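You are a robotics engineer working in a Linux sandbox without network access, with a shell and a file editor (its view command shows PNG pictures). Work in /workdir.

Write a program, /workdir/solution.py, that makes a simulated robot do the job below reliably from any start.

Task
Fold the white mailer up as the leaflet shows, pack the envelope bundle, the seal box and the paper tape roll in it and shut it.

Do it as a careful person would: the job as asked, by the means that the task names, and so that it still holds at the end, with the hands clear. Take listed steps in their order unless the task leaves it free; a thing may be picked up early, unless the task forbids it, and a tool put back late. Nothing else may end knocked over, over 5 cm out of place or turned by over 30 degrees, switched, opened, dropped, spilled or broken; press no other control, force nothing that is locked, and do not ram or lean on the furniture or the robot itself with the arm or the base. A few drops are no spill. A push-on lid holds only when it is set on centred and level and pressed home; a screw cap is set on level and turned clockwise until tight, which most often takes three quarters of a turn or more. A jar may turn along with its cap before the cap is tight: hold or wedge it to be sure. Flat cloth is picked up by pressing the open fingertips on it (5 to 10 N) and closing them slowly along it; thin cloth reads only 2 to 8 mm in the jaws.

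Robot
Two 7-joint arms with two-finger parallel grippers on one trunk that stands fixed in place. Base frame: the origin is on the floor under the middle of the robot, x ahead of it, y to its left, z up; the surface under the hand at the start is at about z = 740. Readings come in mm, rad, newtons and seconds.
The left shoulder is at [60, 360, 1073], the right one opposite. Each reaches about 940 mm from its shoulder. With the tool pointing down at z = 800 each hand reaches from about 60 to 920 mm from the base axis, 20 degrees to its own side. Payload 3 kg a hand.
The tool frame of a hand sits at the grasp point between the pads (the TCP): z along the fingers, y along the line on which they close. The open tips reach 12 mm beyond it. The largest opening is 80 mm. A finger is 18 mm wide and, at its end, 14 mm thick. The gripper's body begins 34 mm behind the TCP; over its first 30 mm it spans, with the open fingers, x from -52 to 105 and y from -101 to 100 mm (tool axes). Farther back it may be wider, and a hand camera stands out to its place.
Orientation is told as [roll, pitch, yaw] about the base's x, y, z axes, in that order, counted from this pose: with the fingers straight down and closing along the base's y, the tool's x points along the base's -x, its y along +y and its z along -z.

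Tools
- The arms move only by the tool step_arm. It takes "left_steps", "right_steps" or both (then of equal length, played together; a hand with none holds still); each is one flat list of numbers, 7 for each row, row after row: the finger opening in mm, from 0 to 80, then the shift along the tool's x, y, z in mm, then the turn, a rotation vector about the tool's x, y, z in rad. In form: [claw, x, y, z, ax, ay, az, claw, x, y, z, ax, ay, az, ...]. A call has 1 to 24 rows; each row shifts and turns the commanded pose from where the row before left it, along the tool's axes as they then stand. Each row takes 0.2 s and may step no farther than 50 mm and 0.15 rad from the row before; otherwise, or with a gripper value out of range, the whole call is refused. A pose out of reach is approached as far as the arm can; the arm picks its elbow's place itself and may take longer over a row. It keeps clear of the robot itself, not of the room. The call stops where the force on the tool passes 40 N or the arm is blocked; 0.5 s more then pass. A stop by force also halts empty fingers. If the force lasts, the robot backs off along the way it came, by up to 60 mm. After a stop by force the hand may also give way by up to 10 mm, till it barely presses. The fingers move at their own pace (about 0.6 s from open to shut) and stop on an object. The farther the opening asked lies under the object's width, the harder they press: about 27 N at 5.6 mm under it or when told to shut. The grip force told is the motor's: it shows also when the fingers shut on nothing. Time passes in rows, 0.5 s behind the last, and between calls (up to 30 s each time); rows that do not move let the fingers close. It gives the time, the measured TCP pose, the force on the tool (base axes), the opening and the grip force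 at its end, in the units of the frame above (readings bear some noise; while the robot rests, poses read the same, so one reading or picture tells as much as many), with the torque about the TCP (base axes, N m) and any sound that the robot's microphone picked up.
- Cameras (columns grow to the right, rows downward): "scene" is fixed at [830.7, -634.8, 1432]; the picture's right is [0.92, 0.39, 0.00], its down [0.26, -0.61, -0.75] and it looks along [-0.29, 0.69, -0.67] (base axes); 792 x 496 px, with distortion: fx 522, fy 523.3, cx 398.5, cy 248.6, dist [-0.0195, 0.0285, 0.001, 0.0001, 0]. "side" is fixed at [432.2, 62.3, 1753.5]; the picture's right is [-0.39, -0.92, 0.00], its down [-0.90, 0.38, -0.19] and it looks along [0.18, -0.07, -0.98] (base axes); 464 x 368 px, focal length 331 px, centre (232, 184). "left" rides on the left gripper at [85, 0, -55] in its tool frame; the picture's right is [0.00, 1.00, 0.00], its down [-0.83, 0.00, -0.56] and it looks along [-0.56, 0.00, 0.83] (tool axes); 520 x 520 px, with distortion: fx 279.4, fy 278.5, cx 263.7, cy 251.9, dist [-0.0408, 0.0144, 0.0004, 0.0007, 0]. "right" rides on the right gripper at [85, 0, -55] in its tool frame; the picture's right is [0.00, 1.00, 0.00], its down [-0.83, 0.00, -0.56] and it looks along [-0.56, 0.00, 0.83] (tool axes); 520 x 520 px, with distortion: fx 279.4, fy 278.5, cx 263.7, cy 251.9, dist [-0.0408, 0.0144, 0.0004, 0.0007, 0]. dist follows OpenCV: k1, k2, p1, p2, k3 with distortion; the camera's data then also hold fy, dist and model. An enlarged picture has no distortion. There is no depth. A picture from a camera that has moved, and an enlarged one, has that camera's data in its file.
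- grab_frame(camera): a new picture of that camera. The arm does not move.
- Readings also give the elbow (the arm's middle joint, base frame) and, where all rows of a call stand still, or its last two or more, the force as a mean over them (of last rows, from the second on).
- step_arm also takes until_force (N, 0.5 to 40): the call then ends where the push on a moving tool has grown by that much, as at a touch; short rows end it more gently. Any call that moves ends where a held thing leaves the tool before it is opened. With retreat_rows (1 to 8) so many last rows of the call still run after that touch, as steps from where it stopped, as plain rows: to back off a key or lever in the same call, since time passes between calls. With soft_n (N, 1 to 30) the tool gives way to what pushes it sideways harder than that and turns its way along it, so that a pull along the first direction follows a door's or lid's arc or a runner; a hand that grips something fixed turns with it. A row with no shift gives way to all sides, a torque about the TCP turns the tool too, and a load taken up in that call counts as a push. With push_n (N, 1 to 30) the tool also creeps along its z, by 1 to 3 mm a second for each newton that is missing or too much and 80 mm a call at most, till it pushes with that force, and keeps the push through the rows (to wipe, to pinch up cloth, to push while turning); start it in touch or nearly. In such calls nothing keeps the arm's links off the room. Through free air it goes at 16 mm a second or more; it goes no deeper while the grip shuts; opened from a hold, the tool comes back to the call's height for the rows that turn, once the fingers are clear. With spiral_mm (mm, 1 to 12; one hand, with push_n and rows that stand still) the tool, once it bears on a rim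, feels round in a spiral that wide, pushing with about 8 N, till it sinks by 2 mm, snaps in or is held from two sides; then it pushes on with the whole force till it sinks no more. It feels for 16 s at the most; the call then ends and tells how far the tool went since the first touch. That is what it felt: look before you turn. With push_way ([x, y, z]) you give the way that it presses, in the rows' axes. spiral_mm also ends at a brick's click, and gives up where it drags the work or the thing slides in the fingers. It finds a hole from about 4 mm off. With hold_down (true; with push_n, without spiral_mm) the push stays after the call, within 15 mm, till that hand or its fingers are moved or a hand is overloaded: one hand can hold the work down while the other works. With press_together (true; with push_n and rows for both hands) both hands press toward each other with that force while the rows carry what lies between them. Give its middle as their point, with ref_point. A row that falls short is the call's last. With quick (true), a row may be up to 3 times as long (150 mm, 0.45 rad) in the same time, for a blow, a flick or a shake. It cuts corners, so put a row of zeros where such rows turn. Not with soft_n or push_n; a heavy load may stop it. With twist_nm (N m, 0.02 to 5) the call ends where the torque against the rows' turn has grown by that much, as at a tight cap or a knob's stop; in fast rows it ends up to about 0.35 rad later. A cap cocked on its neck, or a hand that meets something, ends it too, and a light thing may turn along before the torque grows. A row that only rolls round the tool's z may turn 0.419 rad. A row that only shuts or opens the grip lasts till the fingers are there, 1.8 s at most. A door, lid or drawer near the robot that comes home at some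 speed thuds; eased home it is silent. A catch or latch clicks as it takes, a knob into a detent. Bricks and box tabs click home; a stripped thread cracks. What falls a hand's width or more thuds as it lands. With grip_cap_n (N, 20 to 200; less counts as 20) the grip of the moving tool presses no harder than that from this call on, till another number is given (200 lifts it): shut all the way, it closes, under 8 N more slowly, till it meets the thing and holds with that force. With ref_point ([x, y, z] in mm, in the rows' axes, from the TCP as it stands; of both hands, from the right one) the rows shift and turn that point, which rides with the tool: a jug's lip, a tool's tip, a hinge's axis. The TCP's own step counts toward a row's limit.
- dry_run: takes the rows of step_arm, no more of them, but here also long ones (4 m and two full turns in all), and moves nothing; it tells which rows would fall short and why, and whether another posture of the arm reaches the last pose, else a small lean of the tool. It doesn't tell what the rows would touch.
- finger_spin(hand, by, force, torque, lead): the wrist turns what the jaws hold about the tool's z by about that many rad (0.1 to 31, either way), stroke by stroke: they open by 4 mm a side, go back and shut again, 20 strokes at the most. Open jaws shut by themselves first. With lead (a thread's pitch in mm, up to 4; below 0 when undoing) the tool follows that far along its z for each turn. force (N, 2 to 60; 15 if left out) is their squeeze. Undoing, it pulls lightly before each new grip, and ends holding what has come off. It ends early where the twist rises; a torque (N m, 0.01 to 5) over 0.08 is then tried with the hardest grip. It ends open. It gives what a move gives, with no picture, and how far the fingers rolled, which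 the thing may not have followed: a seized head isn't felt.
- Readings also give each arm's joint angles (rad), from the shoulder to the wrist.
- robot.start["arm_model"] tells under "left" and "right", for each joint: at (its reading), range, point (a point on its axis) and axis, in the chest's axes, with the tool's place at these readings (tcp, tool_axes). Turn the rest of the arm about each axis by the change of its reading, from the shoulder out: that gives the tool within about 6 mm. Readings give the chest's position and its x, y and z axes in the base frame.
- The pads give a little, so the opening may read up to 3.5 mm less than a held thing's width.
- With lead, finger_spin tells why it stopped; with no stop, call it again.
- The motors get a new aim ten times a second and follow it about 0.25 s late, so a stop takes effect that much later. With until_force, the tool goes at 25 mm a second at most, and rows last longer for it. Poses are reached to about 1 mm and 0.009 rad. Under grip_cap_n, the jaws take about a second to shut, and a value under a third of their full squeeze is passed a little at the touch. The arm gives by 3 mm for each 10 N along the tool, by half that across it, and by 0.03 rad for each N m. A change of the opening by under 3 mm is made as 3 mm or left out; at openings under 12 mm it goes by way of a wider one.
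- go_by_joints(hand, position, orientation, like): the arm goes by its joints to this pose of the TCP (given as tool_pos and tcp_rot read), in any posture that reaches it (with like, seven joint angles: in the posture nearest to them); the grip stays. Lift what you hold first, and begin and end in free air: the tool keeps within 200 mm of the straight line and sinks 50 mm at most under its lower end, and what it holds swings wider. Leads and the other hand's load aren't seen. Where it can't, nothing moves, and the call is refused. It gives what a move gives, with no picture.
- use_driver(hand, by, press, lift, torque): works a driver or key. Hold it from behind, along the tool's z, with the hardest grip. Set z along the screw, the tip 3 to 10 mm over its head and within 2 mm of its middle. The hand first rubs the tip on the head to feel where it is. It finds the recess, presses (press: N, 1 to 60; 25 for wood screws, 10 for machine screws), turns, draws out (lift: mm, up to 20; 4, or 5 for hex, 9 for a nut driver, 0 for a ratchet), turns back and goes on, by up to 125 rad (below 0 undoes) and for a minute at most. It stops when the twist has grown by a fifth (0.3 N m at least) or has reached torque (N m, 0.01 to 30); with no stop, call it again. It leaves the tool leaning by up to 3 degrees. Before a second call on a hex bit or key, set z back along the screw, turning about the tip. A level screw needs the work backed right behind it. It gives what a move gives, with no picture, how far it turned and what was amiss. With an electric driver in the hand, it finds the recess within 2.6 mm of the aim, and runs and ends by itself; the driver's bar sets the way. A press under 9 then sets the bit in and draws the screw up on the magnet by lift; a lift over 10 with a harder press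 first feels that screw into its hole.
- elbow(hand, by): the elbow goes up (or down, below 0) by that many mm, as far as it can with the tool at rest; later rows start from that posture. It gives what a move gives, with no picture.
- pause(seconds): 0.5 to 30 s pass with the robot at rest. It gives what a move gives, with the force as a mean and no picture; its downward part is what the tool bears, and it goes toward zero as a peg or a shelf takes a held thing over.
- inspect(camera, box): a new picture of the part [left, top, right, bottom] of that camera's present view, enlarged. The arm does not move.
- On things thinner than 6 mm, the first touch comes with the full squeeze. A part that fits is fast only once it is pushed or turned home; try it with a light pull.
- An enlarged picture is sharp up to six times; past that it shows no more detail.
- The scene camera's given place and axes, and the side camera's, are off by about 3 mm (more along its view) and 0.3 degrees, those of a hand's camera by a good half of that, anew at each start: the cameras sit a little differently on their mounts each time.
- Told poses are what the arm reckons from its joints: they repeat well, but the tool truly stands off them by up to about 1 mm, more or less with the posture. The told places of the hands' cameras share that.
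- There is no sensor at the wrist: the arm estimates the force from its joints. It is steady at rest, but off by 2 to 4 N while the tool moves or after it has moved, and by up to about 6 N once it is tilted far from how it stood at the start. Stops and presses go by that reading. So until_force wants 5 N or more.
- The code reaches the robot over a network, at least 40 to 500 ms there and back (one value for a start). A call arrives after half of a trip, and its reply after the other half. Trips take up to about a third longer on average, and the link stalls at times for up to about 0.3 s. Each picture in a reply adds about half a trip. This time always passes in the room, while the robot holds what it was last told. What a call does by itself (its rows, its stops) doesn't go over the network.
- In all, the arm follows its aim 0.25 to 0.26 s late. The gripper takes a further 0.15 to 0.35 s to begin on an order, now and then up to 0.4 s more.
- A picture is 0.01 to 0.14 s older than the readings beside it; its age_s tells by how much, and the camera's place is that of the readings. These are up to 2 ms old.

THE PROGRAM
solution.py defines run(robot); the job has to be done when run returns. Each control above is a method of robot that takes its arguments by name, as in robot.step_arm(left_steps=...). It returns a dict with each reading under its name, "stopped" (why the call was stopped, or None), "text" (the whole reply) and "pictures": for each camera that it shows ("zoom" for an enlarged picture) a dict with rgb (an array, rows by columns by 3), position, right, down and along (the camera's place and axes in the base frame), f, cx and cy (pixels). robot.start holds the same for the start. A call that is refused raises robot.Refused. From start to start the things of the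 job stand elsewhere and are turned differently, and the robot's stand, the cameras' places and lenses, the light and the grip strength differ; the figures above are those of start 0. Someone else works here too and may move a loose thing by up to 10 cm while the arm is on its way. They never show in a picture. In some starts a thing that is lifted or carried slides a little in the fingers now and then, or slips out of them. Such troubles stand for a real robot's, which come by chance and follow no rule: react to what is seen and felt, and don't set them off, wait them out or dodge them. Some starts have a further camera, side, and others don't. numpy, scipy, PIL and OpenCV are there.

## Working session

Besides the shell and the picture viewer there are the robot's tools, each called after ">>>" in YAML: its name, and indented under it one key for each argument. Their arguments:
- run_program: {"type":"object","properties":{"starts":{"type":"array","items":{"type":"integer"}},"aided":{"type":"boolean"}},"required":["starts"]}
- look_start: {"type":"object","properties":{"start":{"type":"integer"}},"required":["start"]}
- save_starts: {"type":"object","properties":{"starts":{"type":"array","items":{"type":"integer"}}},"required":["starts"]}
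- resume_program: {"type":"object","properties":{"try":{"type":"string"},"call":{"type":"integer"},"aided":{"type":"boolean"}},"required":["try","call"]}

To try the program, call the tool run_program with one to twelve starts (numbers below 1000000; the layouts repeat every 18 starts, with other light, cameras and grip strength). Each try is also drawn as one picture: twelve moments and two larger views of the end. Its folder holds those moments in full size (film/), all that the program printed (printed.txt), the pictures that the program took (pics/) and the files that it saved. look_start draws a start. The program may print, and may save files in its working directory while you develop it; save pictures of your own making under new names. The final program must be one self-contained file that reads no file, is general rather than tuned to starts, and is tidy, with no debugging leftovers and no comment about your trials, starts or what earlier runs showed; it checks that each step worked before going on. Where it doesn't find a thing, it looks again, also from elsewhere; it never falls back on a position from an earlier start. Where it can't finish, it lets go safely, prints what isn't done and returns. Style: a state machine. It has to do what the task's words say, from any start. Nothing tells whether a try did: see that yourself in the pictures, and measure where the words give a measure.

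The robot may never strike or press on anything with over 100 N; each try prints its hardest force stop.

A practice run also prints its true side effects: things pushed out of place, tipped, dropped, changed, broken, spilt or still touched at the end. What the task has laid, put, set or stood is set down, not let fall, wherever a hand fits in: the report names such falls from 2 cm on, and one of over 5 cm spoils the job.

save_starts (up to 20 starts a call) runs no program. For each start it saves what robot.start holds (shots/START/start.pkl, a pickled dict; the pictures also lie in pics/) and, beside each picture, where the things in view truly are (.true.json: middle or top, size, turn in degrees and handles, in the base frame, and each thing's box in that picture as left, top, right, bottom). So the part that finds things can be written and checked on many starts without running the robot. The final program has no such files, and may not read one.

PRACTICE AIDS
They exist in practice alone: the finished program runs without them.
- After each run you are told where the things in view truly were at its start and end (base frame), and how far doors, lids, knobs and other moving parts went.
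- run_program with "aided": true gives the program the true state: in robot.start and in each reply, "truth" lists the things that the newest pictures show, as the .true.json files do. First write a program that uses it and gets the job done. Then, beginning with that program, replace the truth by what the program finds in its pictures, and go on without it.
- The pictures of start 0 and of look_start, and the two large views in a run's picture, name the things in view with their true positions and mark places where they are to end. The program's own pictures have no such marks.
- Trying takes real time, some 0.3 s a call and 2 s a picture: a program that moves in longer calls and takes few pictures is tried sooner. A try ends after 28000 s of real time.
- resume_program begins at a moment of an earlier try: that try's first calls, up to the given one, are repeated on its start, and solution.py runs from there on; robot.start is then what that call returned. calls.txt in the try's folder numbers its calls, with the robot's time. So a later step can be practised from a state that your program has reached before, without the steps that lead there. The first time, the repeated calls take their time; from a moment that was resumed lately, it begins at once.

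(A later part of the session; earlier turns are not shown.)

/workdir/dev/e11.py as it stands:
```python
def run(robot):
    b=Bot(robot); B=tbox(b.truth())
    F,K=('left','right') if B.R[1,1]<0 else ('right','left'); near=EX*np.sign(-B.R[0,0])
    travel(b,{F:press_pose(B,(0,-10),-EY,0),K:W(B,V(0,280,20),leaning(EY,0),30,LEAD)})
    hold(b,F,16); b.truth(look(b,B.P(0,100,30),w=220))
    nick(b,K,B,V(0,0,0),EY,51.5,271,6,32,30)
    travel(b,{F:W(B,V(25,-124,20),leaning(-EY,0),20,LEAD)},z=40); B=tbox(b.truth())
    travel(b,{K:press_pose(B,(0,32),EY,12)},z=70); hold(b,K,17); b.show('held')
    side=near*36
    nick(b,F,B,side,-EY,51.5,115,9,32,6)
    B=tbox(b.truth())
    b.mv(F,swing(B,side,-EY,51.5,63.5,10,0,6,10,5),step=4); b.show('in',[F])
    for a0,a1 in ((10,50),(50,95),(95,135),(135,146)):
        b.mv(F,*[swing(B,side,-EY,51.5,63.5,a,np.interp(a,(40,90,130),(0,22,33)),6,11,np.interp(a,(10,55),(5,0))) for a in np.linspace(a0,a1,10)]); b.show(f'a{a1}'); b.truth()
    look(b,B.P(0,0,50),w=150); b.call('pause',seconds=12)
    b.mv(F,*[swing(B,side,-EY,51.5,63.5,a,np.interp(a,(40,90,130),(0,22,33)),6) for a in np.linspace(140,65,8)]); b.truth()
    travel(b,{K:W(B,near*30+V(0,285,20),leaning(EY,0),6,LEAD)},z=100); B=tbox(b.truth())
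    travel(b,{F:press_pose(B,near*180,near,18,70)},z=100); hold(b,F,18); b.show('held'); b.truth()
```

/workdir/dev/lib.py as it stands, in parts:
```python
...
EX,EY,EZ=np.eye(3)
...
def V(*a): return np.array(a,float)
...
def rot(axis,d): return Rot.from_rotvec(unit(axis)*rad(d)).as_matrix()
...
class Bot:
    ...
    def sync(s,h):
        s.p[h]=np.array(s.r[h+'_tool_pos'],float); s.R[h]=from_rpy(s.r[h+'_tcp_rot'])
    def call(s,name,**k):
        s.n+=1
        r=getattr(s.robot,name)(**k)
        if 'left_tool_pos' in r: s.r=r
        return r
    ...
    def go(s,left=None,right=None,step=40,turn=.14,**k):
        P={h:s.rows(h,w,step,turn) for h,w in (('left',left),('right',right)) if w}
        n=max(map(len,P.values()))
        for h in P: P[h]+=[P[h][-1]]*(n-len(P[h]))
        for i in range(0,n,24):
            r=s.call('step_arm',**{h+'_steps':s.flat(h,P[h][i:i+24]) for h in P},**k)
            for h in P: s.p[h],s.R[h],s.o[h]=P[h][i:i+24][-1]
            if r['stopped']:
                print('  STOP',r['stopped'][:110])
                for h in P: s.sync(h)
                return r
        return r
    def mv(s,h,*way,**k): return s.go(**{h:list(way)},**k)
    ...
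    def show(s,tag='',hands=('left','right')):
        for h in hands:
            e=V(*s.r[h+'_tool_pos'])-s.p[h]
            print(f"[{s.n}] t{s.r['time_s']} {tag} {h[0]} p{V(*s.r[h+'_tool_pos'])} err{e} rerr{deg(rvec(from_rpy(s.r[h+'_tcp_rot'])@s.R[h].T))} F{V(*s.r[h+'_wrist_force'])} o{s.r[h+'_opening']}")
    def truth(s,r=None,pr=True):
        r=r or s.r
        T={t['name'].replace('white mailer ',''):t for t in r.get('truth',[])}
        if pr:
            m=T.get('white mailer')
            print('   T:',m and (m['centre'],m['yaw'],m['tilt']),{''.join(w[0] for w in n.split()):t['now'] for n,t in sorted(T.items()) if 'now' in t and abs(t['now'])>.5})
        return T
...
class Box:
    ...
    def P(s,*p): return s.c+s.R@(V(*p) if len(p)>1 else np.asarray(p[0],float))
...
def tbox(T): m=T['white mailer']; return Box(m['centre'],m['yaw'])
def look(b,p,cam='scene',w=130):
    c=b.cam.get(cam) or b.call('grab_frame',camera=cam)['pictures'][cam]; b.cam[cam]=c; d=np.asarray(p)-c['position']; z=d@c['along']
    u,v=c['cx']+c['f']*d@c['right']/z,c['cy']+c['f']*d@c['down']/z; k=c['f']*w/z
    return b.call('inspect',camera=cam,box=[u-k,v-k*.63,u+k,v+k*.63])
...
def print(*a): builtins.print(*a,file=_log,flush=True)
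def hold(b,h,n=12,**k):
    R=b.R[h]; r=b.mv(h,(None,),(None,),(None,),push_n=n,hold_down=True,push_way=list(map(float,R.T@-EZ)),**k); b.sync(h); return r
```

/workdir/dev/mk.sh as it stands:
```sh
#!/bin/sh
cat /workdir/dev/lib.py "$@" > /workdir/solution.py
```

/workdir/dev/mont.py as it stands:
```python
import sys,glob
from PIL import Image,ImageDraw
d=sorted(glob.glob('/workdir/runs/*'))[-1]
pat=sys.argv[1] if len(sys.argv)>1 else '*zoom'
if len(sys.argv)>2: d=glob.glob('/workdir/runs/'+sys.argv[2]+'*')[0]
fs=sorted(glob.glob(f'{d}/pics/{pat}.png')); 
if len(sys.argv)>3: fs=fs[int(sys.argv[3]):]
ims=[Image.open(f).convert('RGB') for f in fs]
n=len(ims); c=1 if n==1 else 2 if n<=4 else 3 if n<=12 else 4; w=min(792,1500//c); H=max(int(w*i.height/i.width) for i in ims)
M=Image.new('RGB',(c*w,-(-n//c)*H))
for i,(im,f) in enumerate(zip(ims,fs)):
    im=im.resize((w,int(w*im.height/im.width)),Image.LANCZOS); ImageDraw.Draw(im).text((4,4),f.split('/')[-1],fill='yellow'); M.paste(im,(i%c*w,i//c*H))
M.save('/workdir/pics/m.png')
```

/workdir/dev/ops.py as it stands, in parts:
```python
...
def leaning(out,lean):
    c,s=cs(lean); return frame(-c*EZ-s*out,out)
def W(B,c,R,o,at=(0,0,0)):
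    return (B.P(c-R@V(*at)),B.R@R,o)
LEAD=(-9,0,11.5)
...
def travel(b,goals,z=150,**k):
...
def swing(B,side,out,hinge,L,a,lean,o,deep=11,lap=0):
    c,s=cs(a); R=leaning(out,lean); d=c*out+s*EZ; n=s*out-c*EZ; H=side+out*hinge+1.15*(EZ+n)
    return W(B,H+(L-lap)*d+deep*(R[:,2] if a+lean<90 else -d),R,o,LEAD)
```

```bash
cd /workdir; python3 - <<'E'
s=open('dev/ops.py').read()
s+='''
def release(b,h,up=25):
    r=b.mv(h,(b.p[h]+up*EZ,),step=15); b.sync(h); return r
'''
open('dev/ops.py','w').write(s)
s=open('dev/e11.py').read()
s=s.replace("hold(b,F,16);","print(hold(b,F,16)['text'][-420:]);").replace("    travel(b,{F:W(B,V(25,-124","    print(release(b,F)['text'][-300:]); travel(b,{F:W(B,V(25,-124").replace("    travel(b,{K:W(B,near*30","    release(b,K); travel(b,{K:W(B,near*30")
open('dev/e11.py','w').write(s)
s=open('dev/lib.py').read()
s=s.replace("r['stopped'][:110]","r['stopped'][:260]")
open('dev/lib.py','w').write(s)
E
dev/mk.sh dev/ops.py dev/e11.py
```

```text
(no output)
```

>>> run_program:
  starts: [5]
  aided: true

```text
start 5: the program ran to its end; ended at 67 s after 29 calls; force stops 1, the hardest at 40 N; side effects: post box right inner is still touched; picture: runs/021_start5/film.png
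truly, at the start (base frame, mm): white mailer middle [645.0, -19.0, 741.0], turned -175.0 degrees; envelope bundle middle [509.0, 253.0, 748.0], turned 90.0 degrees; white mailer inside top [645.0, -23.0, 743.0], turned -175.0 degrees; seal box middle [735.0, 184.0, 748.0], turned -41.0 degrees; paper tape roll middle [490.0, -314.0, 748.0], turned -21.0 degrees; white mailer right lid wing middle [566.0, -192.0, 741.0], turned to 0.0 degrees (shut 90.0, open 0.0); white mailer front wall middle [637.0, 63.0, 741.0], turned to 0.0 degrees (shut 90.0, open 0.0); white mailer right back ear middle [551.0, -110.0, 741.0], turned to 0.0 degrees (shut 90.0, open 0.0); white mailer left front ear middle [739.0, 72.0, 741.0], turned to -0.0 degrees (shut 90.0, open 0.0); white mailer right front ear middle [535.0, 52.0, 741.0], turned to -0.0 degrees (shut 90.0, open 0.0); white mailer right inner wall middle [462.0, -37.0, 741.0], turned to -0.0 degrees (shut 90.0, open 0.0); white mailer right wall top middle [496.0, -33.0, 741.0], turned to -0.0 degrees (shut 90.0, open 0.0); white mailer lid middle [661.0, -183.0, 741.0], turned to -0.0 degrees (shut 90.0, open 0.0); white mailer tuck flap middle [668.0, -260.0, 741.0], turned to -0.0 degrees (shut 90.0, open 0.0); gusset envelope left flap middle [600.0, -380.0, 741.0], turned to -0.0 degrees (shut 90.0, open 0.0); white mailer right outer wall middle [531.0, -30.0, 741.0], turned to -0.0 degrees (shut 90.0, open 0.0)
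truly, at the end (base frame, mm): white mailer middle [648.0, -24.0, 742.0], turned -174.0 degrees; envelope bundle middle [509.0, 253.0, 748.0], turned 90.0 degrees; white mailer inside top [649.0, -28.0, 743.0], turned -174.0 degrees; seal box middle [735.0, 184.0, 748.0], turned -41.0 degrees; paper tape roll middle [490.0, -314.0, 748.0], turned -21.0 degrees; white mailer right inner wall middle [466.0, -42.0, 741.0], turned to 0.3 degrees (shut 90.0, open 0.0); white mailer right wall top middle [499.0, -39.0, 741.0], turned to -0.2 degrees (shut 90.0, open 0.0); white mailer right outer wall middle [534.0, -35.0, 741.0], turned to -0.0 degrees (shut 90.0, open 0.0); white mailer tuck flap middle [673.0, -264.0, 751.0], turned to 0.0 degrees (shut 90.0, open 0.0); gusset envelope left flap middle [600.0, -380.0, 741.0], turned to -0.0 degrees (shut 90.0, open 0.0); white mailer right front ear middle [541.0, 23.0, 771.0], turned to -9.1 degrees (shut 90.0, open 0.0); gusset envelope left gusset middle [600.0, -410.0, 741.0], turned to -0.0 degrees (shut 90.0, open 0.0); white mailer right back ear middle [555.0, -115.0, 742.0], turned to 0.1 degrees (shut 90.0, open 0.0); white mailer lid middle [665.0, -187.0, 745.0], turned to 4.1 degrees (shut 90.0, open 0.0); white mailer right lid wing middle [570.0, -197.0, 745.0], turned to 0.1 degrees (shut 90.0, open 0.0); white mailer left lid wing middle [760.0, -177.0, 745.0], turned to -0.0 degrees (shut 90.0, open 0.0)
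truly, parts that move: white mailer right lid wing turns from 90 (shut) to 0 (open) degrees: 0 at the start, 0 to 0.1 on the way, 0.1 at the end; white mailer front wall turns from 90 (shut) to 0 (open) degrees: 0 at the start, 0 to 144.2 on the way, 85.8 at the end; white mailer right back ear turns from 90 (shut) to 0 (open) degrees: 0 at the start, 0 to 0.1 on the way, 0.1 at the end; white mailer left front ear turns from 90 (shut) to 0 (open) degrees: -0 at the start, -21.5 to -0 on the way, -9.1 at the end; white mailer right front ear turns from 90 (shut) to 0 (open) degrees: -0 at the start, -21.5 to -0 on the way, -9.1 at the end; white mailer right inner wall turns from 90 (shut) to 0 (open) degrees: -0 at the start, -0 to 0.3 on the way, 0.3 at the end; white mailer right wall top turns from 90 (shut) to 0 (open) degrees: -0 at the start, -0.2 to -0 on the way, -0.2 at the end; white mailer lid turns from 90 (shut) to 0 (open) degrees: -0 at the start, -0 to 21.9 on the way, 4.1 at the end
```

```bash
cd /workdir; dev/L
```

```text
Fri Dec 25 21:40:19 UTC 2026
/workdir/runs/021_start5
   T: ([645.0, -19.0, 741.0], -175.0, 0) {}
 -1.1, 0.8]
right_mean force: [-0.18, -1.05, 0.93]
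right_wrist_torque: [0.05, 0.07, 0.15]
right_opening: 30.0
right_finger_force: 0.0
right_joint angles: [0.037, 0.668, 0.047, 1.948, -0.065, 0.527, -1.527]
right_elbow: [319.9, -346.0, 1270.0]
left joints allow a turn about the tool's z of: [3.142, -3.316]
chest position: [-0.4, 0.1, 1073.0]
chest axes: [[1.0, 0.0, 0.0004], [0.0, 1.0, -0.0001], [-0.0004, 0.0001, 1.0]]
   T: ([646.0, -20.0, 741.0], -175.0, 0) {}
  STOP stopped in row 1 (right hand): the force on the tool changed by as much as was asked; the commanded pose now lies on the row's line, as far along as the tool got
[6] t8.8 in r p[ 669.5 -297.5  753.1] err[ 0.6 -5.5  0.5] rerr[ 0.   0.  -0.1] F[  0.2 -10.2   1.9] o30.1
[7] t11.8 up r p[ 666.1 -261.8  866.2] err[ 0.  -2.2  0.5] rerr[ 0.1 -0.1 -0. ] F[-0.3 -4.   0.3] o30.0
   T: ([646.0, -20.0, 741.0], -175.0, 0) {'bw': 13.8, 'l': 21.9, 'tf': 7.3}
   T: ([646.0, -20.0, 741.0], -175.0, 0) {'l': 3.9}
  STOP stopped in row 2 (left hand): the force on the tool passed its limit at 40 N (the readings are from after the stop); the commanded pose is now the measured one
st position: [-0.0, 0.0, 1073.0]
chest axes: [[1.0, 0.0, 0.0001], [0.0, 1.0, 0.0], [-0.0001, 0.0, 1.0]]
stops so far: 1, the hardest at 40 N
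stopped in row 2 (left hand): the force on the tool passed its limit at 40 N (the readings are from after the stop); the commanded pose is now the measured one
   T: ([646.0, -20.0, 742.0], -175.0, 0) {'l': 3.9}
[12] t21.7 held l p[608.5 111.1 771.5] err[-0.  -0.2  0. ] rerr[-0.   0.1  0.1] F[-0.9 -1.9  1.5] o20.2
[12] t21.7 held r p[649.6 -45.4 756.7] err[0. 0. 0.] rerr[0. 0. 0.] F[-5.  -1.9 16.3] o80.0
  STOP stopped in row 1 (left hand): the force on the tool changed by as much as was asked; the commanded pose now lies on the row's line, as far along as the tool got
[15] t26.0 in l p[600.9  96.5 752.5] err[ 0.8  5.1 -0.2] rerr[0.1 0.1 0.2] F[-2.7  6.5  3.9] o6.3
[16] t29.0 up l p[601.3  89.2 781.1] err[ 0.5  6.  -0.5] rerr[0.2 0.  0.2] F[-2.2 12.5  0.6] o6.5
   T: ([648.0, -24.0, 741.0], -174.0, 0) {'fw': 25.9, 'l': 4.1}
   T: ([648.0, -23.0, 741.0], -174.0, 0) {'fw': 6.3, 'l': 4.1}
   T: ([648.0, -23.0, 741.0], -174.0, 0) {'fw': 6.3, 'l': 4.1}
[18] t32.7 in l p[599.4  95.2 752.5] err[-0.4  4.3  0.8] rerr[0. 0. 0.] F[-7.2  7.4  5.2] o6.3
[19] t35.3 a50 l p[601.4  77.7 790. ] err[-0.2  3.2  1.6] rerr[0.1 0.  0. ] F[-7.5  9.8  3.8] o6.5
[19] t35.3 a50 r p[652.2 -48.5 756.8] err[ 2.6 -3.1  0.1] rerr[-0.2 -0.1  0.2] F[-0.4 -8.4 16.7] o80.0
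   T: ([648.0, -24.0, 741.0], -174.0, 0) {'fw': 45.7, 'l': 4.1}
[20] t37.9 a95 l p[605.8  33.8 801.1] err[-0.   0.   0.6] rerr[-0.3 -0.4 -0. ] F[-1.6  0.8  1. ] o6.5
[20] t37.9 a95 r p[652.2 -48.5 756.8] err[ 2.6 -3.1  0.1] rerr[-0.2 -0.1  0.2] F[-0.7 -8.2 17.4] o80.0
   T: ([648.0, -24.0, 741.0], -174.0, 0) {'fw': 95.0, 'l': 4.1}
[21] t40.5 a135 l p[609.3   2.4 785.1] err[0.1 0.3 1.3] rerr[-0.  -0.4 -0.1] F[-2.3  0.8  3.4] o6.5
[21] t40.5 a135 r p[652.2 -48.4 756.8] err[ 2.6 -3.   0.1] rerr[-0.2 -0.1  0.2] F[-0.4 -7.8 16.8] o80.0
   T: ([648.0, -24.0, 741.0], -174.0, 0) {'fw': 134.8, 'lfe': -0.8, 'l': 4.1, 'rfe': -0.8}
[22] t43.1 a146 l p[609.8  -2.5 779.7] err[-0.1  2.   3.5] rerr[-0.  -0.4 -0.2] F[-6.3  4.3  6.1] o6.5
[22] t43.1 a146 r p[652.2 -48.4 756.8] err[ 2.6 -3.   0.1] rerr[-0.2 -0.1  0.2] F[ 0.3 -7.6 16.4] o80.0
   T: ([648.0, -24.0, 741.0], -174.0, 0) {'fw': 143.1, 'lfe': -17.2, 'l': 4.1, 'rfe': -17.2}
   T: ([649.0, -23.0, 741.0], -174.0, 0) {'fw': 85.9, 'lfe': -9.1, 'l': 4.1, 'rfe': -9.1}
   T: ([648.0, -23.0, 741.0], -174.0, 0) {'fw': 85.8, 'lfe': -9.1, 'l': 4.1, 'rfe': -9.1}
[29] t66.8 held l p[474.3 -41.6 757.2] err[0. 0. 0.] rerr[0. 0. 0.] F[-5.8 -0.3 19.1] o70.0
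[29] t66.8 held r p[ 648.4 -318.6  770.5] err[-0.5 -0.1 -1. ] rerr[0.5 0.1 0.2] F[-0.3  0.   0.2] o6.3
   T: ([648.0, -24.0, 742.0], -174.0, 0) {'l': 4.1, 'rfe': -9.1}
```

```bash
cd /workdir; python3 - <<'E'
s=open('dev/ops.py').read()
s=s.replace("r=b.mv(h,(b.p[h]+up*EZ,),step=15); b.sync(h); return r","p=b.p[h]; r=b.mv(h,*[(p+d*EZ,) for d in (2,4,6,8,10,14,up)]); b.sync(h); return r")
open('dev/ops.py','w').write(s)
E
cat > dev/e12.py <<'E'
def run(robot):
    b=Bot(robot); B=Box((648,-24),-174)
    F,K=('left','right') if B.R[1,1]<0 else ('right','left'); near=EX*np.sign(-B.R[0,0])
    side=near*30; b.truth(look(b,B.P(0,100,30),w=220))
    b.mv(K,W(B,side+V(0,282,1),leaning(EY,0),6,LEAD))
    b.mv(K,swing(B,side,EY,51.5,219.5,2.7,0,6,9.5,5),step=4); b.show('in',[K]); b.truth()
    for a0,a1 in ((3,25),(25,55),(55,92)):
        b.mv(K,*[swing(B,side,EY,51.5,219.5,a,np.interp(a,(25,70),(0,38)),6,10,np.interp(a,(3,25,60),(5,4,2))) for a in np.linspace(a0,a1,12)]); b.show(f'a{a1}'); b.truth()
    look(b,B.P(0,50,100),w=220)
    b.mv(K,swing(B,side,EY,51.5,63.1,92,38,6),step=12); b.show('slid'); b.truth()
    for a0,a1 in ((92,135),(135,146),(146,155)):
        b.mv(K,*[swing(B,side,EY,51.5,63.1,a,np.interp(a,(92,130),(38,28)),6) for a in np.linspace(a0,a1,8)]); b.show(f'a{a1}'); b.truth()
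    look(b,B.P(0,0,50),w=170); b.call('pause',seconds=12); b.truth()
    b.mv(K,*[swing(B,side,EY,51.5,63.1,a,np.interp(a,(92,130),(38,28)),6) for a in np.linspace(150,92,8)],W(B,side+V(0,110,55),leaning(EY,38),6,LEAD)); b.truth()
    release(b,F); b.truth(look(b,B.P(0,0,80),w=220))
E
dev/mk.sh dev/ops.py dev/e12.py
```

```text
(no output)
```

>>> resume_program:
  try: "021_start5"
  call: 29
  aided: true

```text
start 5: the program ran to its end; ended at 107 s after 17 calls; force stops 1, the hardest at 40 N; side effects: none; picture: runs/022_start5/film.png
truly, at the start (base frame, mm): white mailer middle [645.0, -19.0, 741.0], turned -175.0 degrees; envelope bundle middle [509.0, 253.0, 748.0], turned 90.0 degrees; white mailer inside top [645.0, -23.0, 743.0], turned -175.0 degrees; seal box middle [735.0, 184.0, 748.0], turned -41.0 degrees; paper tape roll middle [490.0, -314.0, 748.0], turned -21.0 degrees; white mailer right lid wing middle [566.0, -192.0, 741.0], turned to 0.0 degrees (shut 90.0, open 0.0); white mailer front wall middle [637.0, 63.0, 741.0], turned to 0.0 degrees (shut 90.0, open 0.0); white mailer right back ear middle [551.0, -110.0, 741.0], turned to 0.0 degrees (shut 90.0, open 0.0); white mailer left front ear middle [739.0, 72.0, 741.0], turned to -0.0 degrees (shut 90.0, open 0.0); white mailer right front ear middle [535.0, 52.0, 741.0], turned to -0.0 degrees (shut 90.0, open 0.0); white mailer right inner wall middle [462.0, -37.0, 741.0], turned to -0.0 degrees (shut 90.0, open 0.0); white mailer right wall top middle [496.0, -33.0, 741.0], turned to -0.0 degrees (shut 90.0, open 0.0); white mailer lid middle [661.0, -183.0, 741.0], turned to -0.0 degrees (shut 90.0, open 0.0); white mailer tuck flap middle [668.0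, -260.0, 741.0], turned to -0.0 degrees (shut 90.0, open 0.0); gusset envelope left flap middle [600.0, -380.0, 741.0], turned to -0.0 degrees (shut 90.0, open 0.0); white mailer right outer wall middle [531.0, -30.0, 741.0], turned to -0.0 degrees (shut 90.0, open 0.0)
truly, at the end (base frame, mm): white mailer middle [648.0, -26.0, 742.0], turned -175.0 degrees; envelope bundle middle [509.0, 253.0, 748.0], turned 90.0 degrees; white mailer inside top [648.0, -30.0, 743.0], turned -175.0 degrees; seal box middle [735.0, 184.0, 748.0], turned -41.0 degrees; paper tape roll middle [490.0, -314.0, 748.0], turned -21.0 degrees; white mailer right inner wall middle [465.0, -42.0, 741.0], turned to 0.1 degrees (shut 90.0, open 0.0); white mailer lid middle [657.0, -127.0, 806.0], turned to 87.5 degrees (shut 90.0, open 0.0); white mailer right wall top middle [499.0, -39.0, 742.0], turned to -0.1 degrees (shut 90.0, open 0.0); white mailer back wall middle [655.0, -108.0, 750.0], turned to 14.8 degrees (shut 90.0, open 0.0); white mailer right outer wall middle [533.0, -36.0, 742.0], turned to 0.0 degrees (shut 90.0, open 0.0); white mailer right lid wing middle [563.0, -138.0, 807.0], turned to -7.8 degrees (shut 90.0, open 0.0); white mailer tuck flap middle [656.0, -123.0, 882.0], turned to -24.7 degrees (shut 90.0, open 0.0); white mailer right back ear middle [553.0, -115.0, 749.0], turned to 0.2 degrees (shut 90.0, open 0.0); white mailer right front ear middle [540.0, 34.0, 766.0], turned to -6.5 degrees (shut 90.0, open 0.0); white mailer left lid wing middle [752.0, -123.0, 807.0], turned to -9.8 degrees (shut 90.0, open 0.0); white mailer left back ear middle [757.0, -97.0, 749.0], turned to 0.1 degrees (shut 90.0, open 0.0)
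truly, parts that move: white mailer right lid wing turns from 90 (shut) to 0 (open) degrees: 0 at the start, -19.6 to 0.1 on the way, -7.8 at the end; white mailer front wall turns from 90 (shut) to 0 (open) degrees: 0 at the start, 0 to 144.2 on the way, 39.1 at the end; white mailer right back ear turns from 90 (shut) to 0 (open) degrees: 0 at the start, 0 to 0.2 on the way, 0.2 at the end; white mailer left front ear turns from 90 (shut) to 0 (open) degrees: -0 at the start, -21.5 to -0 on the way, -9.1 at the end; white mailer right front ear turns from 90 (shut) to 0 (open) degrees: -0 at the start, -21.5 to -0 on the way, -6.5 at the end; white mailer right inner wall turns from 90 (shut) to 0 (open) degrees: -0 at the start, -0 to 0.6 on the way, 0.1 at the end; white mailer right wall top turns from 90 (shut) to 0 (open) degrees: -0 at the start, -0.5 to -0 on the way, -0.1 at the end; white mailer lid turns from 90 (shut) to 0 (open) degrees: -0 at the start, -0 to 144.8 on the way, 87.5 at the end
```

```bash
cd /workdir; dev/L; python3 dev/mont.py '*zoom' 022 -4
```

```text
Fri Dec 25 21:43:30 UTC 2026
/workdir/runs/022_start5
   T: ([648.0, -24.0, 742.0], -174.0, 0) {'l': 4.1, 'rfe': -9.1}
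[4] t69.8 in r p[ 648.3 -303.4  752.4] err[ 1.4 -3.   0.3] rerr[-0.3 -0.3 -0.3] F[ 1.7 -6.9  1.6] o6.5
   T: ([649.0, -23.0, 742.0], -174.0, 0) {'l': 4.1, 'rfe': -9.1}
[5] t72.8 a25 l p[474.4 -41.8 757.2] err[0.1 0.  0. ] rerr[-0.   0.   0.1] F[-5.5  1.2 17.8] o70.0
[5] t72.8 a25 r p[ 645.  -281.7  832.8] err[0.  0.3 0.1] rerr[-0.3 -0.3 -0.1] F[ 0.8 -2.3 -1. ] o6.3
   T: ([649.0, -23.0, 742.0], -174.0, 1) {'l': 18.3, 'rfe': -9.1, 'row': 0.6, 'tf': 4.0}
[6] t75.8 a55 l p[474.5 -41.9 757.2] err[ 0.2 -0.1  0. ] rerr[-0.   0.   0.1] F[-5.2  1.1 17.5] o70.0
[6] t75.8 a55 r p[ 638.4 -211.2  915.1] err[ 0.8  0.7 -0.8] rerr[-0.7 -0.2  0. ] F[-1.  -3.3 -1.7] o6.3
   T: ([649.0, -23.0, 742.0], -174.0, 0) {'bw': 37.4, 'fw': 85.8, 'l': 22.0, 'rfe': -9.1, 'riw': 0.6, 'tf': 4.9}
[7] t78.9 a92 l p[474.5 -41.9 757.2] err[ 0.2 -0.1  0. ] rerr[-0.   0.   0.1] F[-5.5  0.4 17.9] o70.0
[7] t78.9 a92 r p[624.8 -85.2 950.5] err[ 0.4  1.2 -1.6] rerr[-0.3 -0.  -0.1] F[-0.8 -4.5 -1. ] o6.3
   T: ([649.0, -23.0, 742.0], -174.0, 0) {'bw': 76.6, 'fw': 85.8, 'l': 20.6, 'rfe': -9.1, 'riw': 0.6, 'tf': 4.7}
[9] t82.3 slid l p[474.5 -42.  757.2] err[ 0.2 -0.2  0. ] rerr[-0.   0.   0.1] F[-4.4  0.2 16.5] o70.0
[9] t82.3 slid r p[626.  -92.5 797.9] err[ 1.  -0.7  1.1] rerr[-0.3 -0.1 -0. ] F[-2.1 -5.8 10. ] o6.5
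   T: ([649.0, -23.0, 741.0], -174.0, 0) {'bw': 17.3, 'fw': 85.8, 'llw': -2.0, 'l': 137.4, 'rfe': -9.1, 'rlw': -0.7, 'tf': 1.0}
[10] t84.5 a135 l p[474.6 -42.1 757.2] err[ 0.3 -0.3  0. ] rerr[-0.  -0.1  0.1] F[-5.4 -1.5 17.8] o70.0
[10] t84.5 a135 r p[624.1 -55.  793.3] err[2.9 0.8 8.6] rerr[-0.6 -0.4 -0.2] F[-4.1 -3.8 22.8] o6.5
   T: ([649.0, -23.0, 741.0], -174.0, 0) {'bw': 60.9, 'fw': 39.3, 'llw': -11.3, 'l': 140.5, 'rfe': -4.4, 'rlw': -6.8, 'tf': -19.2}
[11] t86.7 a146 l p[474.6 -42.1 757.2] err[ 0.3 -0.3  0. ] rerr[-0.   0.1  0.1] F[-5.5 -0.6 18.7] o70.0
[11] t86.7 a146 r p[624.1 -46.6 786.5] err[3.6 2.7 9.3] rerr[-0.3 -0.5 -0.1] F[-0.2  1.  22.7] o6.3
   T: ([649.0, -23.0, 741.0], -174.0, 0) {'bw': 67.0, 'fw': 36.4, 'llw': -16.3, 'l': 142.5, 'rfe': -3.9, 'rlw': -12.1, 'tf': -35.5}
[12] t88.9 a155 l p[474.6 -42.1 757.2] err[ 0.3 -0.3  0. ] rerr[-0.   0.1  0.1] F[-5.3 -0.9 18.6] o70.0
[12] t88.9 a155 r p[623.8 -40.3 780.4] err[ 3.7  4.8 10.3] rerr[-0.1 -0.6 -0. ] F[-1.6  4.4 25. ] o6.5
   T: ([649.0, -23.0, 741.0], -174.0, 0) {'bw': 71.8, 'fw': 36.4, 'llw': -19.3, 'l': 143.3, 'rfe': -3.8, 'rlw': -15.0, 'tf': -46.9}
   T: ([649.0, -23.0, 741.0], -174.0, 0) {'bw': 69.8, 'fw': 39.1, 'llw': -23.1, 'l': 144.8, 'rfe': -4.2, 'rlw': -19.6, 'tf': -46.4}
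   T: ([649.0, -28.0, 742.0], -175.0, 0) {'bw': 14.5, 'llw': -9.8, 'l': 88.0, 'rfe': -6.5, 'rlw': -7.8, 'tf': -24.7}
   T: ([648.0, -26.0, 742.0], -175.0, 0) {'bw': 14.8, 'llw': -9.8, 'l': 87.5, 'rfe': -6.5, 'rlw': -7.8, 'tf': -24.7}
```

View /workdir/pics/m.png

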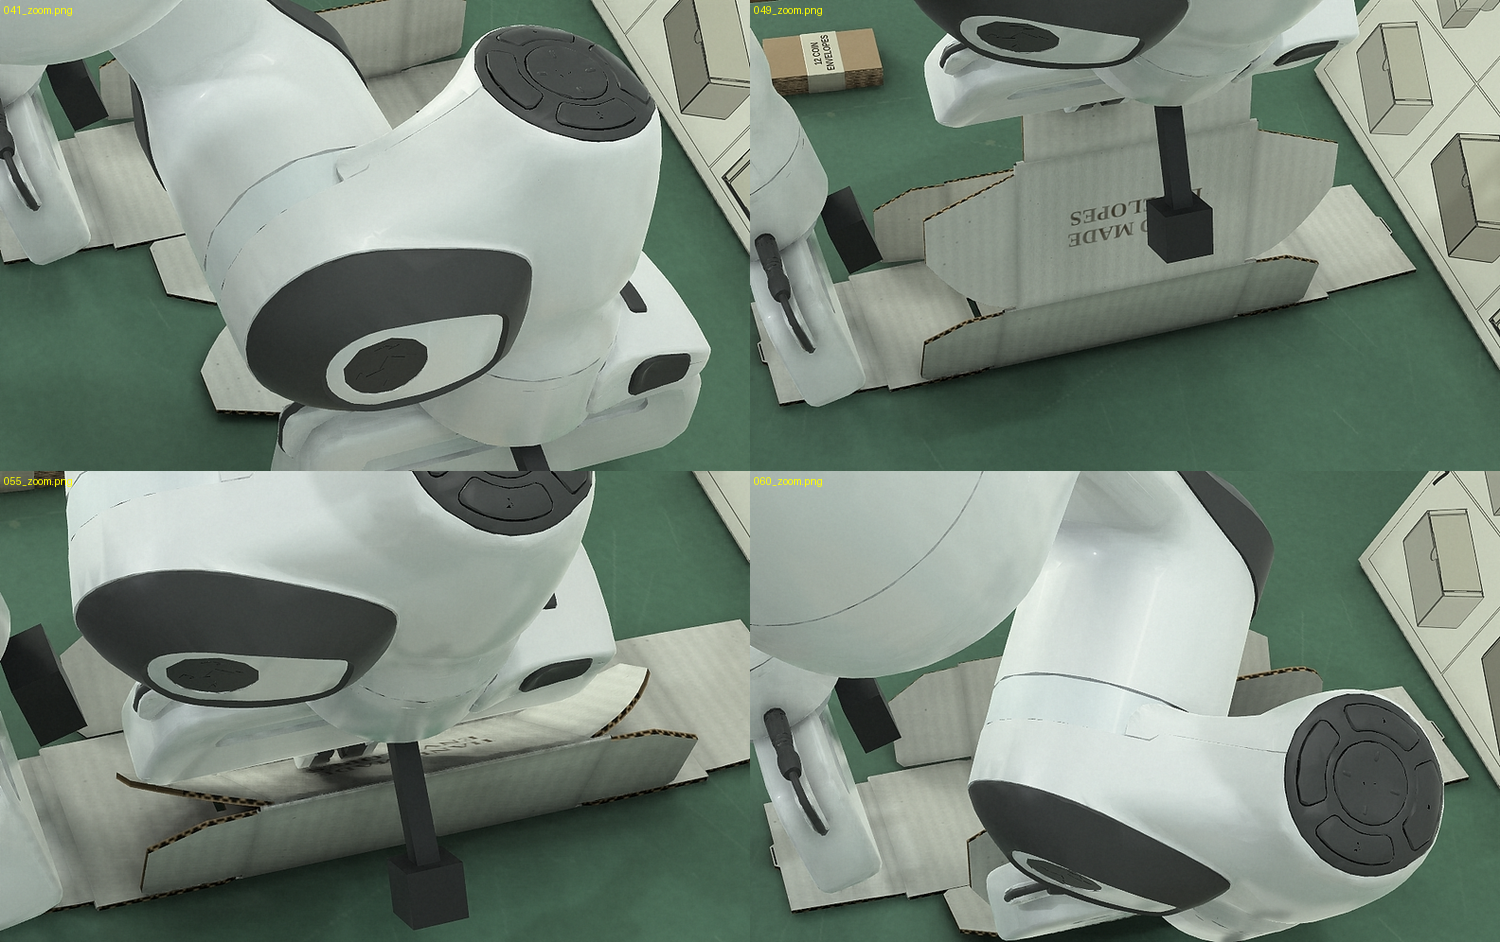

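```bash
cd /workdir; sed -n 33,38p runs/022_start5/calls.txt; cat > dev/e13.py <<'E'
def run(robot):
    b=Bot(robot); B=Box((649,-23),-174)
    F,K=('left','right') if B.R[1,1]<0 else ('right','left'); near=EX*np.sign(-B.R[0,0])
    side=near*30; b.truth(b.call('grab_frame',camera='side'))
    tip=lambda a:swing(B,side,EY,51.5,219.5,a,38,6,10,2)
    b.mv(K,*[tip(a) for a in np.linspace(92,135,10)]); b.show('135'); b.truth()
    b.call('pause',seconds=3)
    b.mv(K,*[tip(a) for a in np.linspace(130,62,10)]); b.truth()
    b.mv(K,W(B,side+V(0,150,58),leaning(EY,38),6,LEAD)); b.truth()
    b.mv(K,W(B,side+V(0,85,55),leaning(EY,38),6,LEAD),step=15); b.show('85'); b.truth()
    b.mv(K,swing(B,side,EY,51.5,63.1,92,38,6),step=8); b.show('92'); b.truth()
    for a0,a1 in ((92,135),(135,146),(146,155)):
        b.mv(K,*[swing(B,side,EY,51.5,63.1,a,np.interp(a,(92,130),(38,28)),6) for a in np.linspace(a0,a1,8)]); b.show(f'a{a1}'); b.truth()
    look(b,B.P(0,0,50),w=170); b.call('pause',seconds=12); b.truth()
    b.mv(K,*[swing(B,side,EY,51.5,63.1,a,np.interp(a,(92,130),(38,28)),6) for a in np.linspace(150,92,8)],W(B,side+V(0,130,55),leaning(EY,38),6,LEAD)); b.truth()
    release(b,F); b.truth(b.call('grab_frame',camera='side')); b.truth(look(b,B.P(0,0,80),w=220))
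E
dev/mk.sh dev/ops.py dev/e13.py
```

```text
33 69.8 s step_arm
34 72.8 s step_arm
35 75.8 s step_arm
36 78.9 s step_arm
37 79.0 s inspect
38 82.3 s step_arm
```

>>> resume_program:
  try: "022_start5"
  call: 36
  aided: true

```text
start 5: the program ran to its end; ended at 116 s after 17 calls; force stops 1, the hardest at 40 N; side effects: post box right inner is still touched; picture: runs/023_start5/film.png
truly, at the start (base frame, mm): white mailer middle [645.0, -19.0, 741.0], turned -175.0 degrees; envelope bundle middle [509.0, 253.0, 748.0], turned 90.0 degrees; white mailer inside top [645.0, -23.0, 743.0], turned -175.0 degrees; seal box middle [735.0, 184.0, 748.0], turned -41.0 degrees; paper tape roll middle [490.0, -314.0, 748.0], turned -21.0 degrees; white mailer right lid wing middle [566.0, -192.0, 741.0], turned to 0.0 degrees (shut 90.0, open 0.0); white mailer front wall middle [637.0, 63.0, 741.0], turned to 0.0 degrees (shut 90.0, open 0.0); white mailer right back ear middle [551.0, -110.0, 741.0], turned to 0.0 degrees (shut 90.0, open 0.0); white mailer left front ear middle [739.0, 72.0, 741.0], turned to -0.0 degrees (shut 90.0, open 0.0); white mailer right front ear middle [535.0, 52.0, 741.0], turned to -0.0 degrees (shut 90.0, open 0.0); white mailer right inner wall middle [462.0, -37.0, 741.0], turned to -0.0 degrees (shut 90.0, open 0.0); white mailer right wall top middle [496.0, -33.0, 741.0], turned to -0.0 degrees (shut 90.0, open 0.0); white mailer lid middle [661.0, -183.0, 741.0], turned to -0.0 degrees (shut 90.0, open 0.0); white mailer tuck flap middle [668.0, -260.0, 741.0], turned to -0.0 degrees (shut 90.0, open 0.0); gusset envelope left flap middle [600.0, -380.0, 741.0], turned to -0.0 degrees (shut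 90.0, open 0.0); white mailer right outer wall middle [531.0, -30.0, 741.0], turned to -0.0 degrees (shut 90.0, open 0.0)
truly, at the end (base frame, mm): white mailer middle [649.0, -21.0, 741.0], turned -174.0 degrees; envelope bundle middle [509.0, 253.0, 748.0], turned 90.0 degrees; white mailer inside top [649.0, -25.0, 743.0], turned -174.0 degrees; seal box middle [735.0, 184.0, 748.0], turned -41.0 degrees; paper tape roll middle [490.0, -314.0, 748.0], turned -21.0 degrees; white mailer right inner wall middle [466.0, -42.0, 741.0], turned to 0.3 degrees (shut 90.0, open 0.0); white mailer right wall top middle [500.0, -38.0, 742.0], turned to -0.3 degrees (shut 90.0, open 0.0); white mailer right outer wall middle [534.0, -34.0, 742.0], turned to 0.0 degrees (shut 90.0, open 0.0); white mailer right back ear middle [554.0, -90.0, 772.0], turned to -15.8 degrees (shut 90.0, open 0.0); white mailer right front ear middle [540.0, 29.0, 770.0], turned to -9.1 degrees (shut 90.0, open 0.0); white mailer back wall middle [654.0, -73.0, 773.0], turned to 89.9 degrees (shut 90.0, open 0.0); white mailer lid middle [654.0, -66.0, 854.0], turned to 7.4 degrees (shut 90.0, open 0.0); white mailer right lid wing middle [559.0, -77.0, 854.0], turned to 0.1 degrees (shut 90.0, open 0.0); white mailer left back ear middle [756.0, -68.0, 772.0], turned to -15.8 degrees (shut 90.0, open 0.0); white mailer left lid wing middle [748.0, -56.0, 854.0], turned to -0.0 degrees (shut 90.0, open 0.0); white mailer tuck flap middle [652.0, -56.0, 931.0], turned to 1.4 degrees (shut 90.0, open 0.0)
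truly, parts that move: white mailer right lid wing turns from 90 (shut) to 0 (open) degrees: 0 at the start, 0 to 0.1 on the way, 0.1 at the end; white mailer front wall turns from 90 (shut) to 0 (open) degrees: 0 at the start, 0 to 85.8 on the way, 76.4 at the end; white mailer right back ear turns from 90 (shut) to 0 (open) degrees: 0 at the start, -33.1 to 0.2 on the way, -15.8 at the end; white mailer left front ear turns from 90 (shut) to 0 (open) degrees: -0 at the start, -0 to -0 on the way, -0 at the end; white mailer right front ear turns from 90 (shut) to 0 (open) degrees: -0 at the start, -9.1 to -0 on the way, -9.1 at the end; white mailer right inner wall turns from 90 (shut) to 0 (open) degrees: -0 at the start, -0 to 0.6 on the way, 0.3 at the end; white mailer right wall top turns from 90 (shut) to 0 (open) degrees: -0 at the start, -0.5 to -0 on the way, -0.3 at the end; white mailer lid turns from 90 (shut) to 0 (open) degrees: -0 at the start, -0 to 22 on the way, 7.4 at the end
```

```bash
cd /workdir; dev/L; python3 dev/mont.py '*zoom' 023 -2
```

```text
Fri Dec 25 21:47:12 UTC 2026
/workdir/runs/023_start5
   T: ([649.0, -23.0, 742.0], -174.0, 0) {'bw': 76.6, 'fw': 85.8, 'l': 20.6, 'rfe': -9.1, 'riw': 0.6, 'tf': 4.7}
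[2] t81.6 135 l p[474.5 -41.9 757.2] err[0. 0. 0.] rerr[0. 0. 0.] F[-6.  -1.1 17.8] o70.0
[2] t81.6 135 r p[612.   53.2 892.5] err[ 1.2 -0.5  0.3] rerr[ 0.1  0.  -0.1] F[-0.6 -3.5  0.6] o6.5
   T: ([649.0, -23.0, 742.0], -174.0, 0) {'bw': 121.9, 'fw': 85.8, 'l': 18.0, 'rfe': -9.1, 'tf': 3.2}
   T: ([649.0, -23.0, 742.0], -174.0, 0) {'bw': 65.2, 'fw': 85.8, 'l': 9.3, 'rfe': -9.1, 'tf': 1.5}
   T: ([649.0, -23.0, 742.0], -174.0, 0) {'bw': 65.2, 'l': 9.3, 'rfe': -9.1, 'tf': 1.5}
[6] t91.1 85 l p[474.6 -42.  757.2] err[ 0.1 -0.1  0. ] rerr[0. 0. 0.] F[-5.8 -1.6 17.2] o70.0
[6] t91.1 85 r p[ 629.8 -125.3  798.1] err[ 0.3 -0.5 -0.4] rerr[ 0.1  0.  -0.1] F[-0.2 -3.  -1.8] o6.3
   T: ([649.0, -23.0, 742.0], -174.0, 0) {'bw': 69.7, 'l': 9.3, 'rfe': -9.1, 'tf': 1.4}
[7] t92.7 92 l p[474.6 -42.  757.2] err[ 0.1 -0.1  0. ] rerr[-0.1 -0.  -0. ] F[-5.6 -1.2 17.2] o70.0
[7] t92.7 92 r p[626.5 -91.1 796.7] err[ 0.5 -0.3 -0.1] rerr[ 0.1 -0.1 -0.1] F[-1.2 -4.6 -1.3] o6.3
   T: ([649.0, -23.0, 742.0], -174.0, 0) {'bw': 91.4, 'fw': 85.8, 'l': 8.9, 'rfe': -9.1}
[8] t94.9 a135 l p[474.7 -42.1 757.2] err[ 0.2 -0.2  0. ] rerr[-0.1 -0.  -0. ] F[-5.3 -1.4 16.7] o70.0
[8] t94.9 a135 r p[623.4 -55.9 785.1] err[ 1.2 -1.1  0.4] rerr[ 0.1  0.1 -0.3] F[-1.8 -5.6  1.8] o6.3
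   T: ([649.0, -23.0, 742.0], -174.0, 0) {'bw': 134.6, 'fw': 85.8, 'l': 9.0, 'rfe': -9.1}
[9] t97.1 a146 l p[474.8 -42.  757.2] err[ 0.3 -0.1  0. ] rerr[ 0.  -0.   0.2] F[-5.  -1.2 16.8] o70.0
[9] t97.1 a146 r p[623.1 -51.5 780.9] err[ 1.6 -3.2  3.7] rerr[ 0.3  0.1 -0.1] F[-3.9 -9.1  9.8] o6.3
   T: ([649.0, -23.0, 741.0], -174.0, 0) {'bw': 140.9, 'fw': 85.8, 'lbe': -7.1, 'l': 9.0, 'rbe': -7.1, 'rfe': -9.1}
[10] t99.3 a155 l p[475.  -42.  757.2] err[ 0.5 -0.1  0. ] rerr[-0.1 -0.1  0.3] F[-2.8 -1.7 17.7] o70.0
[10] t99.3 a155 r p[622.9 -47.9 777.1] err[ 1.8 -3.8  7. ] rerr[ 0.1 -0.1 -0.1] F[ -4.8 -11.8  15. ] o6.3
   T: ([649.0, -22.0, 741.0], -174.0, 0) {'bw': 146.3, 'fw': 83.3, 'lbe': -20.1, 'l': 6.3, 'rbe': -20.1, 'rfe': -9.1}
   T: ([649.0, -22.0, 741.0], -174.0, 0) {'bw': 149.5, 'fw': 76.4, 'lbe': -33.1, 'l': 3.8, 'rbe': -33.1, 'rfe': -9.1}
   T: ([649.0, -22.0, 742.0], -174.0, 0) {'bw': 90.1, 'lbe': -15.8, 'l': 7.4, 'rbe': -15.8, 'rfe': -9.1, 'tf': 1.4}
  STOP stopped in row 2 (left hand): the force on the tool passed its limit at 40 N (the readings are from after the stop); the commanded pose is now the measured one
   T: ([649.0, -21.0, 741.0], -174.0, 0) {'bw': 89.9, 'lbe': -15.8, 'l': 7.4, 'rbe': -15.8, 'rfe': -9.1, 'tf': 1.4}
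   T: ([649.0, -21.0, 742.0], -174.0, 0) {'bw': 89.9, 'lbe': -15.8, 'l': 7.4, 'rbe': -15.8, 'rfe': -9.1, 'tf': 1.4}
```

View /workdir/pics/m.png

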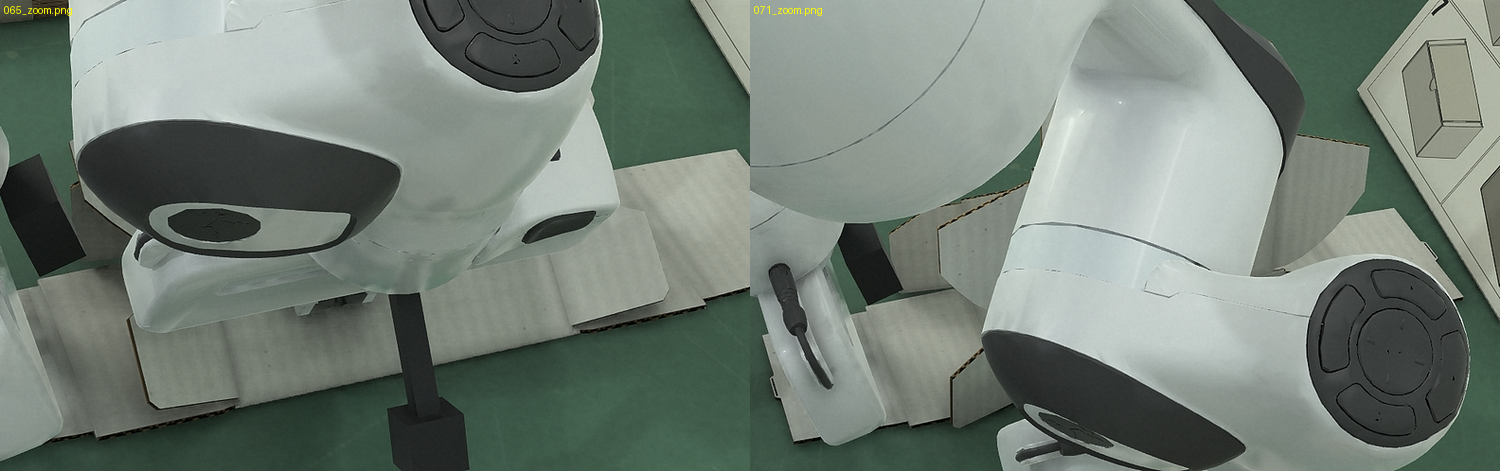

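```bash
cd /workdir
python3 - <<'E'
s=open('dev/ops.py').read()
s=s.replace("r=b.mv(h,*[(p+d*EZ,) for d in (2,4,6,8,10,14,up)]); b.sync(h); return r","r=b.mv(h,(p+40*EZ,)); b.sync(h)\n    if r['stopped']: b.mv(h,(p+40*EZ,)); b.sync(h)\n    return r")
open('dev/ops.py','w').write(s)
E
cat > dev/e14.py <<'E'
def pinch_pose(B,u,s,lean,o,z=42,wall=90):
    # pinch of the front wall, camera toward s*u, leaning that way
    R=rot(EX,90-wall)@leaning(s*EX,lean)
    return W(B,V(u,-51.5,1.15)+rot(EX,90-wall)@V(0,0,z),R,o)
def run(robot):
    b=Bot(robot); B=Box((649,-23),-174)
    F,K=('left','right') if B.R[1,1]<0 else ('right','left'); near=EX*np.sign(-B.R[0,0])
    side=near*30; b.truth(b.call('grab_frame',camera='side'))
    tip=lambda a:swing(B,side,EY,51.5,219.5,a,38,6,10,2)
    b.mv(K,*[tip(a) for a in np.linspace(92,135,10)]); b.call('pause',seconds=2)
    b.mv(K,*[tip(a) for a in np.linspace(130,62,10)],W(B,side+V(0,150,58),leaning(EY,38),6,LEAD),W(B,side+V(0,85,55),leaning(EY,38),6,LEAD))
    b.mv(K,swing(B,side,EY,51.5,63.1,92,38,6),step=8); b.show('92'); b.truth()
    b.mv(K,*[swing(B,side,EY,51.5,63.1,a,38,6) for a in np.linspace(92,148,14)]); b.show('over'); b.truth()
    release(b,F); b.show('rel'); b.truth()
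    lid=lambda a,L=156:swing(B,V(0,0,38),-EY,-1,L,a,np.interp(a,(20,75),(50,35)),30,18)
    b.mv(F,W(B,near*200+V(0,-100,150),leaning(near,10),30,LEAD))
    travel(b,{F:lid(20,195)},z=150); b.show('pre'); b.truth()
    b.mv(F,lid(20),*[lid(a) for a in np.linspace(20,78,12)],step=15); b.show('lifted'); b.truth()
    look(b,B.P(0,0,80),w=200); b.call('pause',seconds=4); b.truth()
    b.mv(F,lid(65),lid(50),lid(45,200)); b.truth()
    b.mv(K,*[swing(B,side,EY,51.5,63.1,a,np.interp(a,(80,130),(50,38)),6) for a in np.linspace(140,95,8)],W(B,side+V(0,150,75),leaning(EY,45),6,LEAD),W(B,side+V(0,260,150),leaning(EY,10),6,LEAD)); b.truth()
    B=tbox(b.truth(b.call('grab_frame',camera='side')))
    s=-near[0]
    travel(b,{F:pinch_pose(B,s*45,s,0,30,90)},z=130); b.show('above')
    b.mv(F,pinch_pose(B,s*45,s,0,30),step=15); b.mv(F,(None,None,0)); b.mv(F,(None,)); b.show('pinched'); B=tbox(b.truth())
    b.truth(look(b,B.P(0,0,80),w=220))
    ways=[]
    for t in np.linspace(0,1,16)[1:]:
        C=Box(B.c+(V(600,-20,0)-B.c)*t,B.yaw+(-90-B.yaw)*t); p,R,o=pinch_pose(C,s*45,s,0,0); ways.append((p+EZ*3*(t<1),R,0))
    b.mv(F,*ways); b.show('turned'); b.truth(); b.truth(look(b,B.P(0,0,80),w=220))
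E
dev/mk.sh dev/ops.py dev/e14.py
```

```text
(no output)
```

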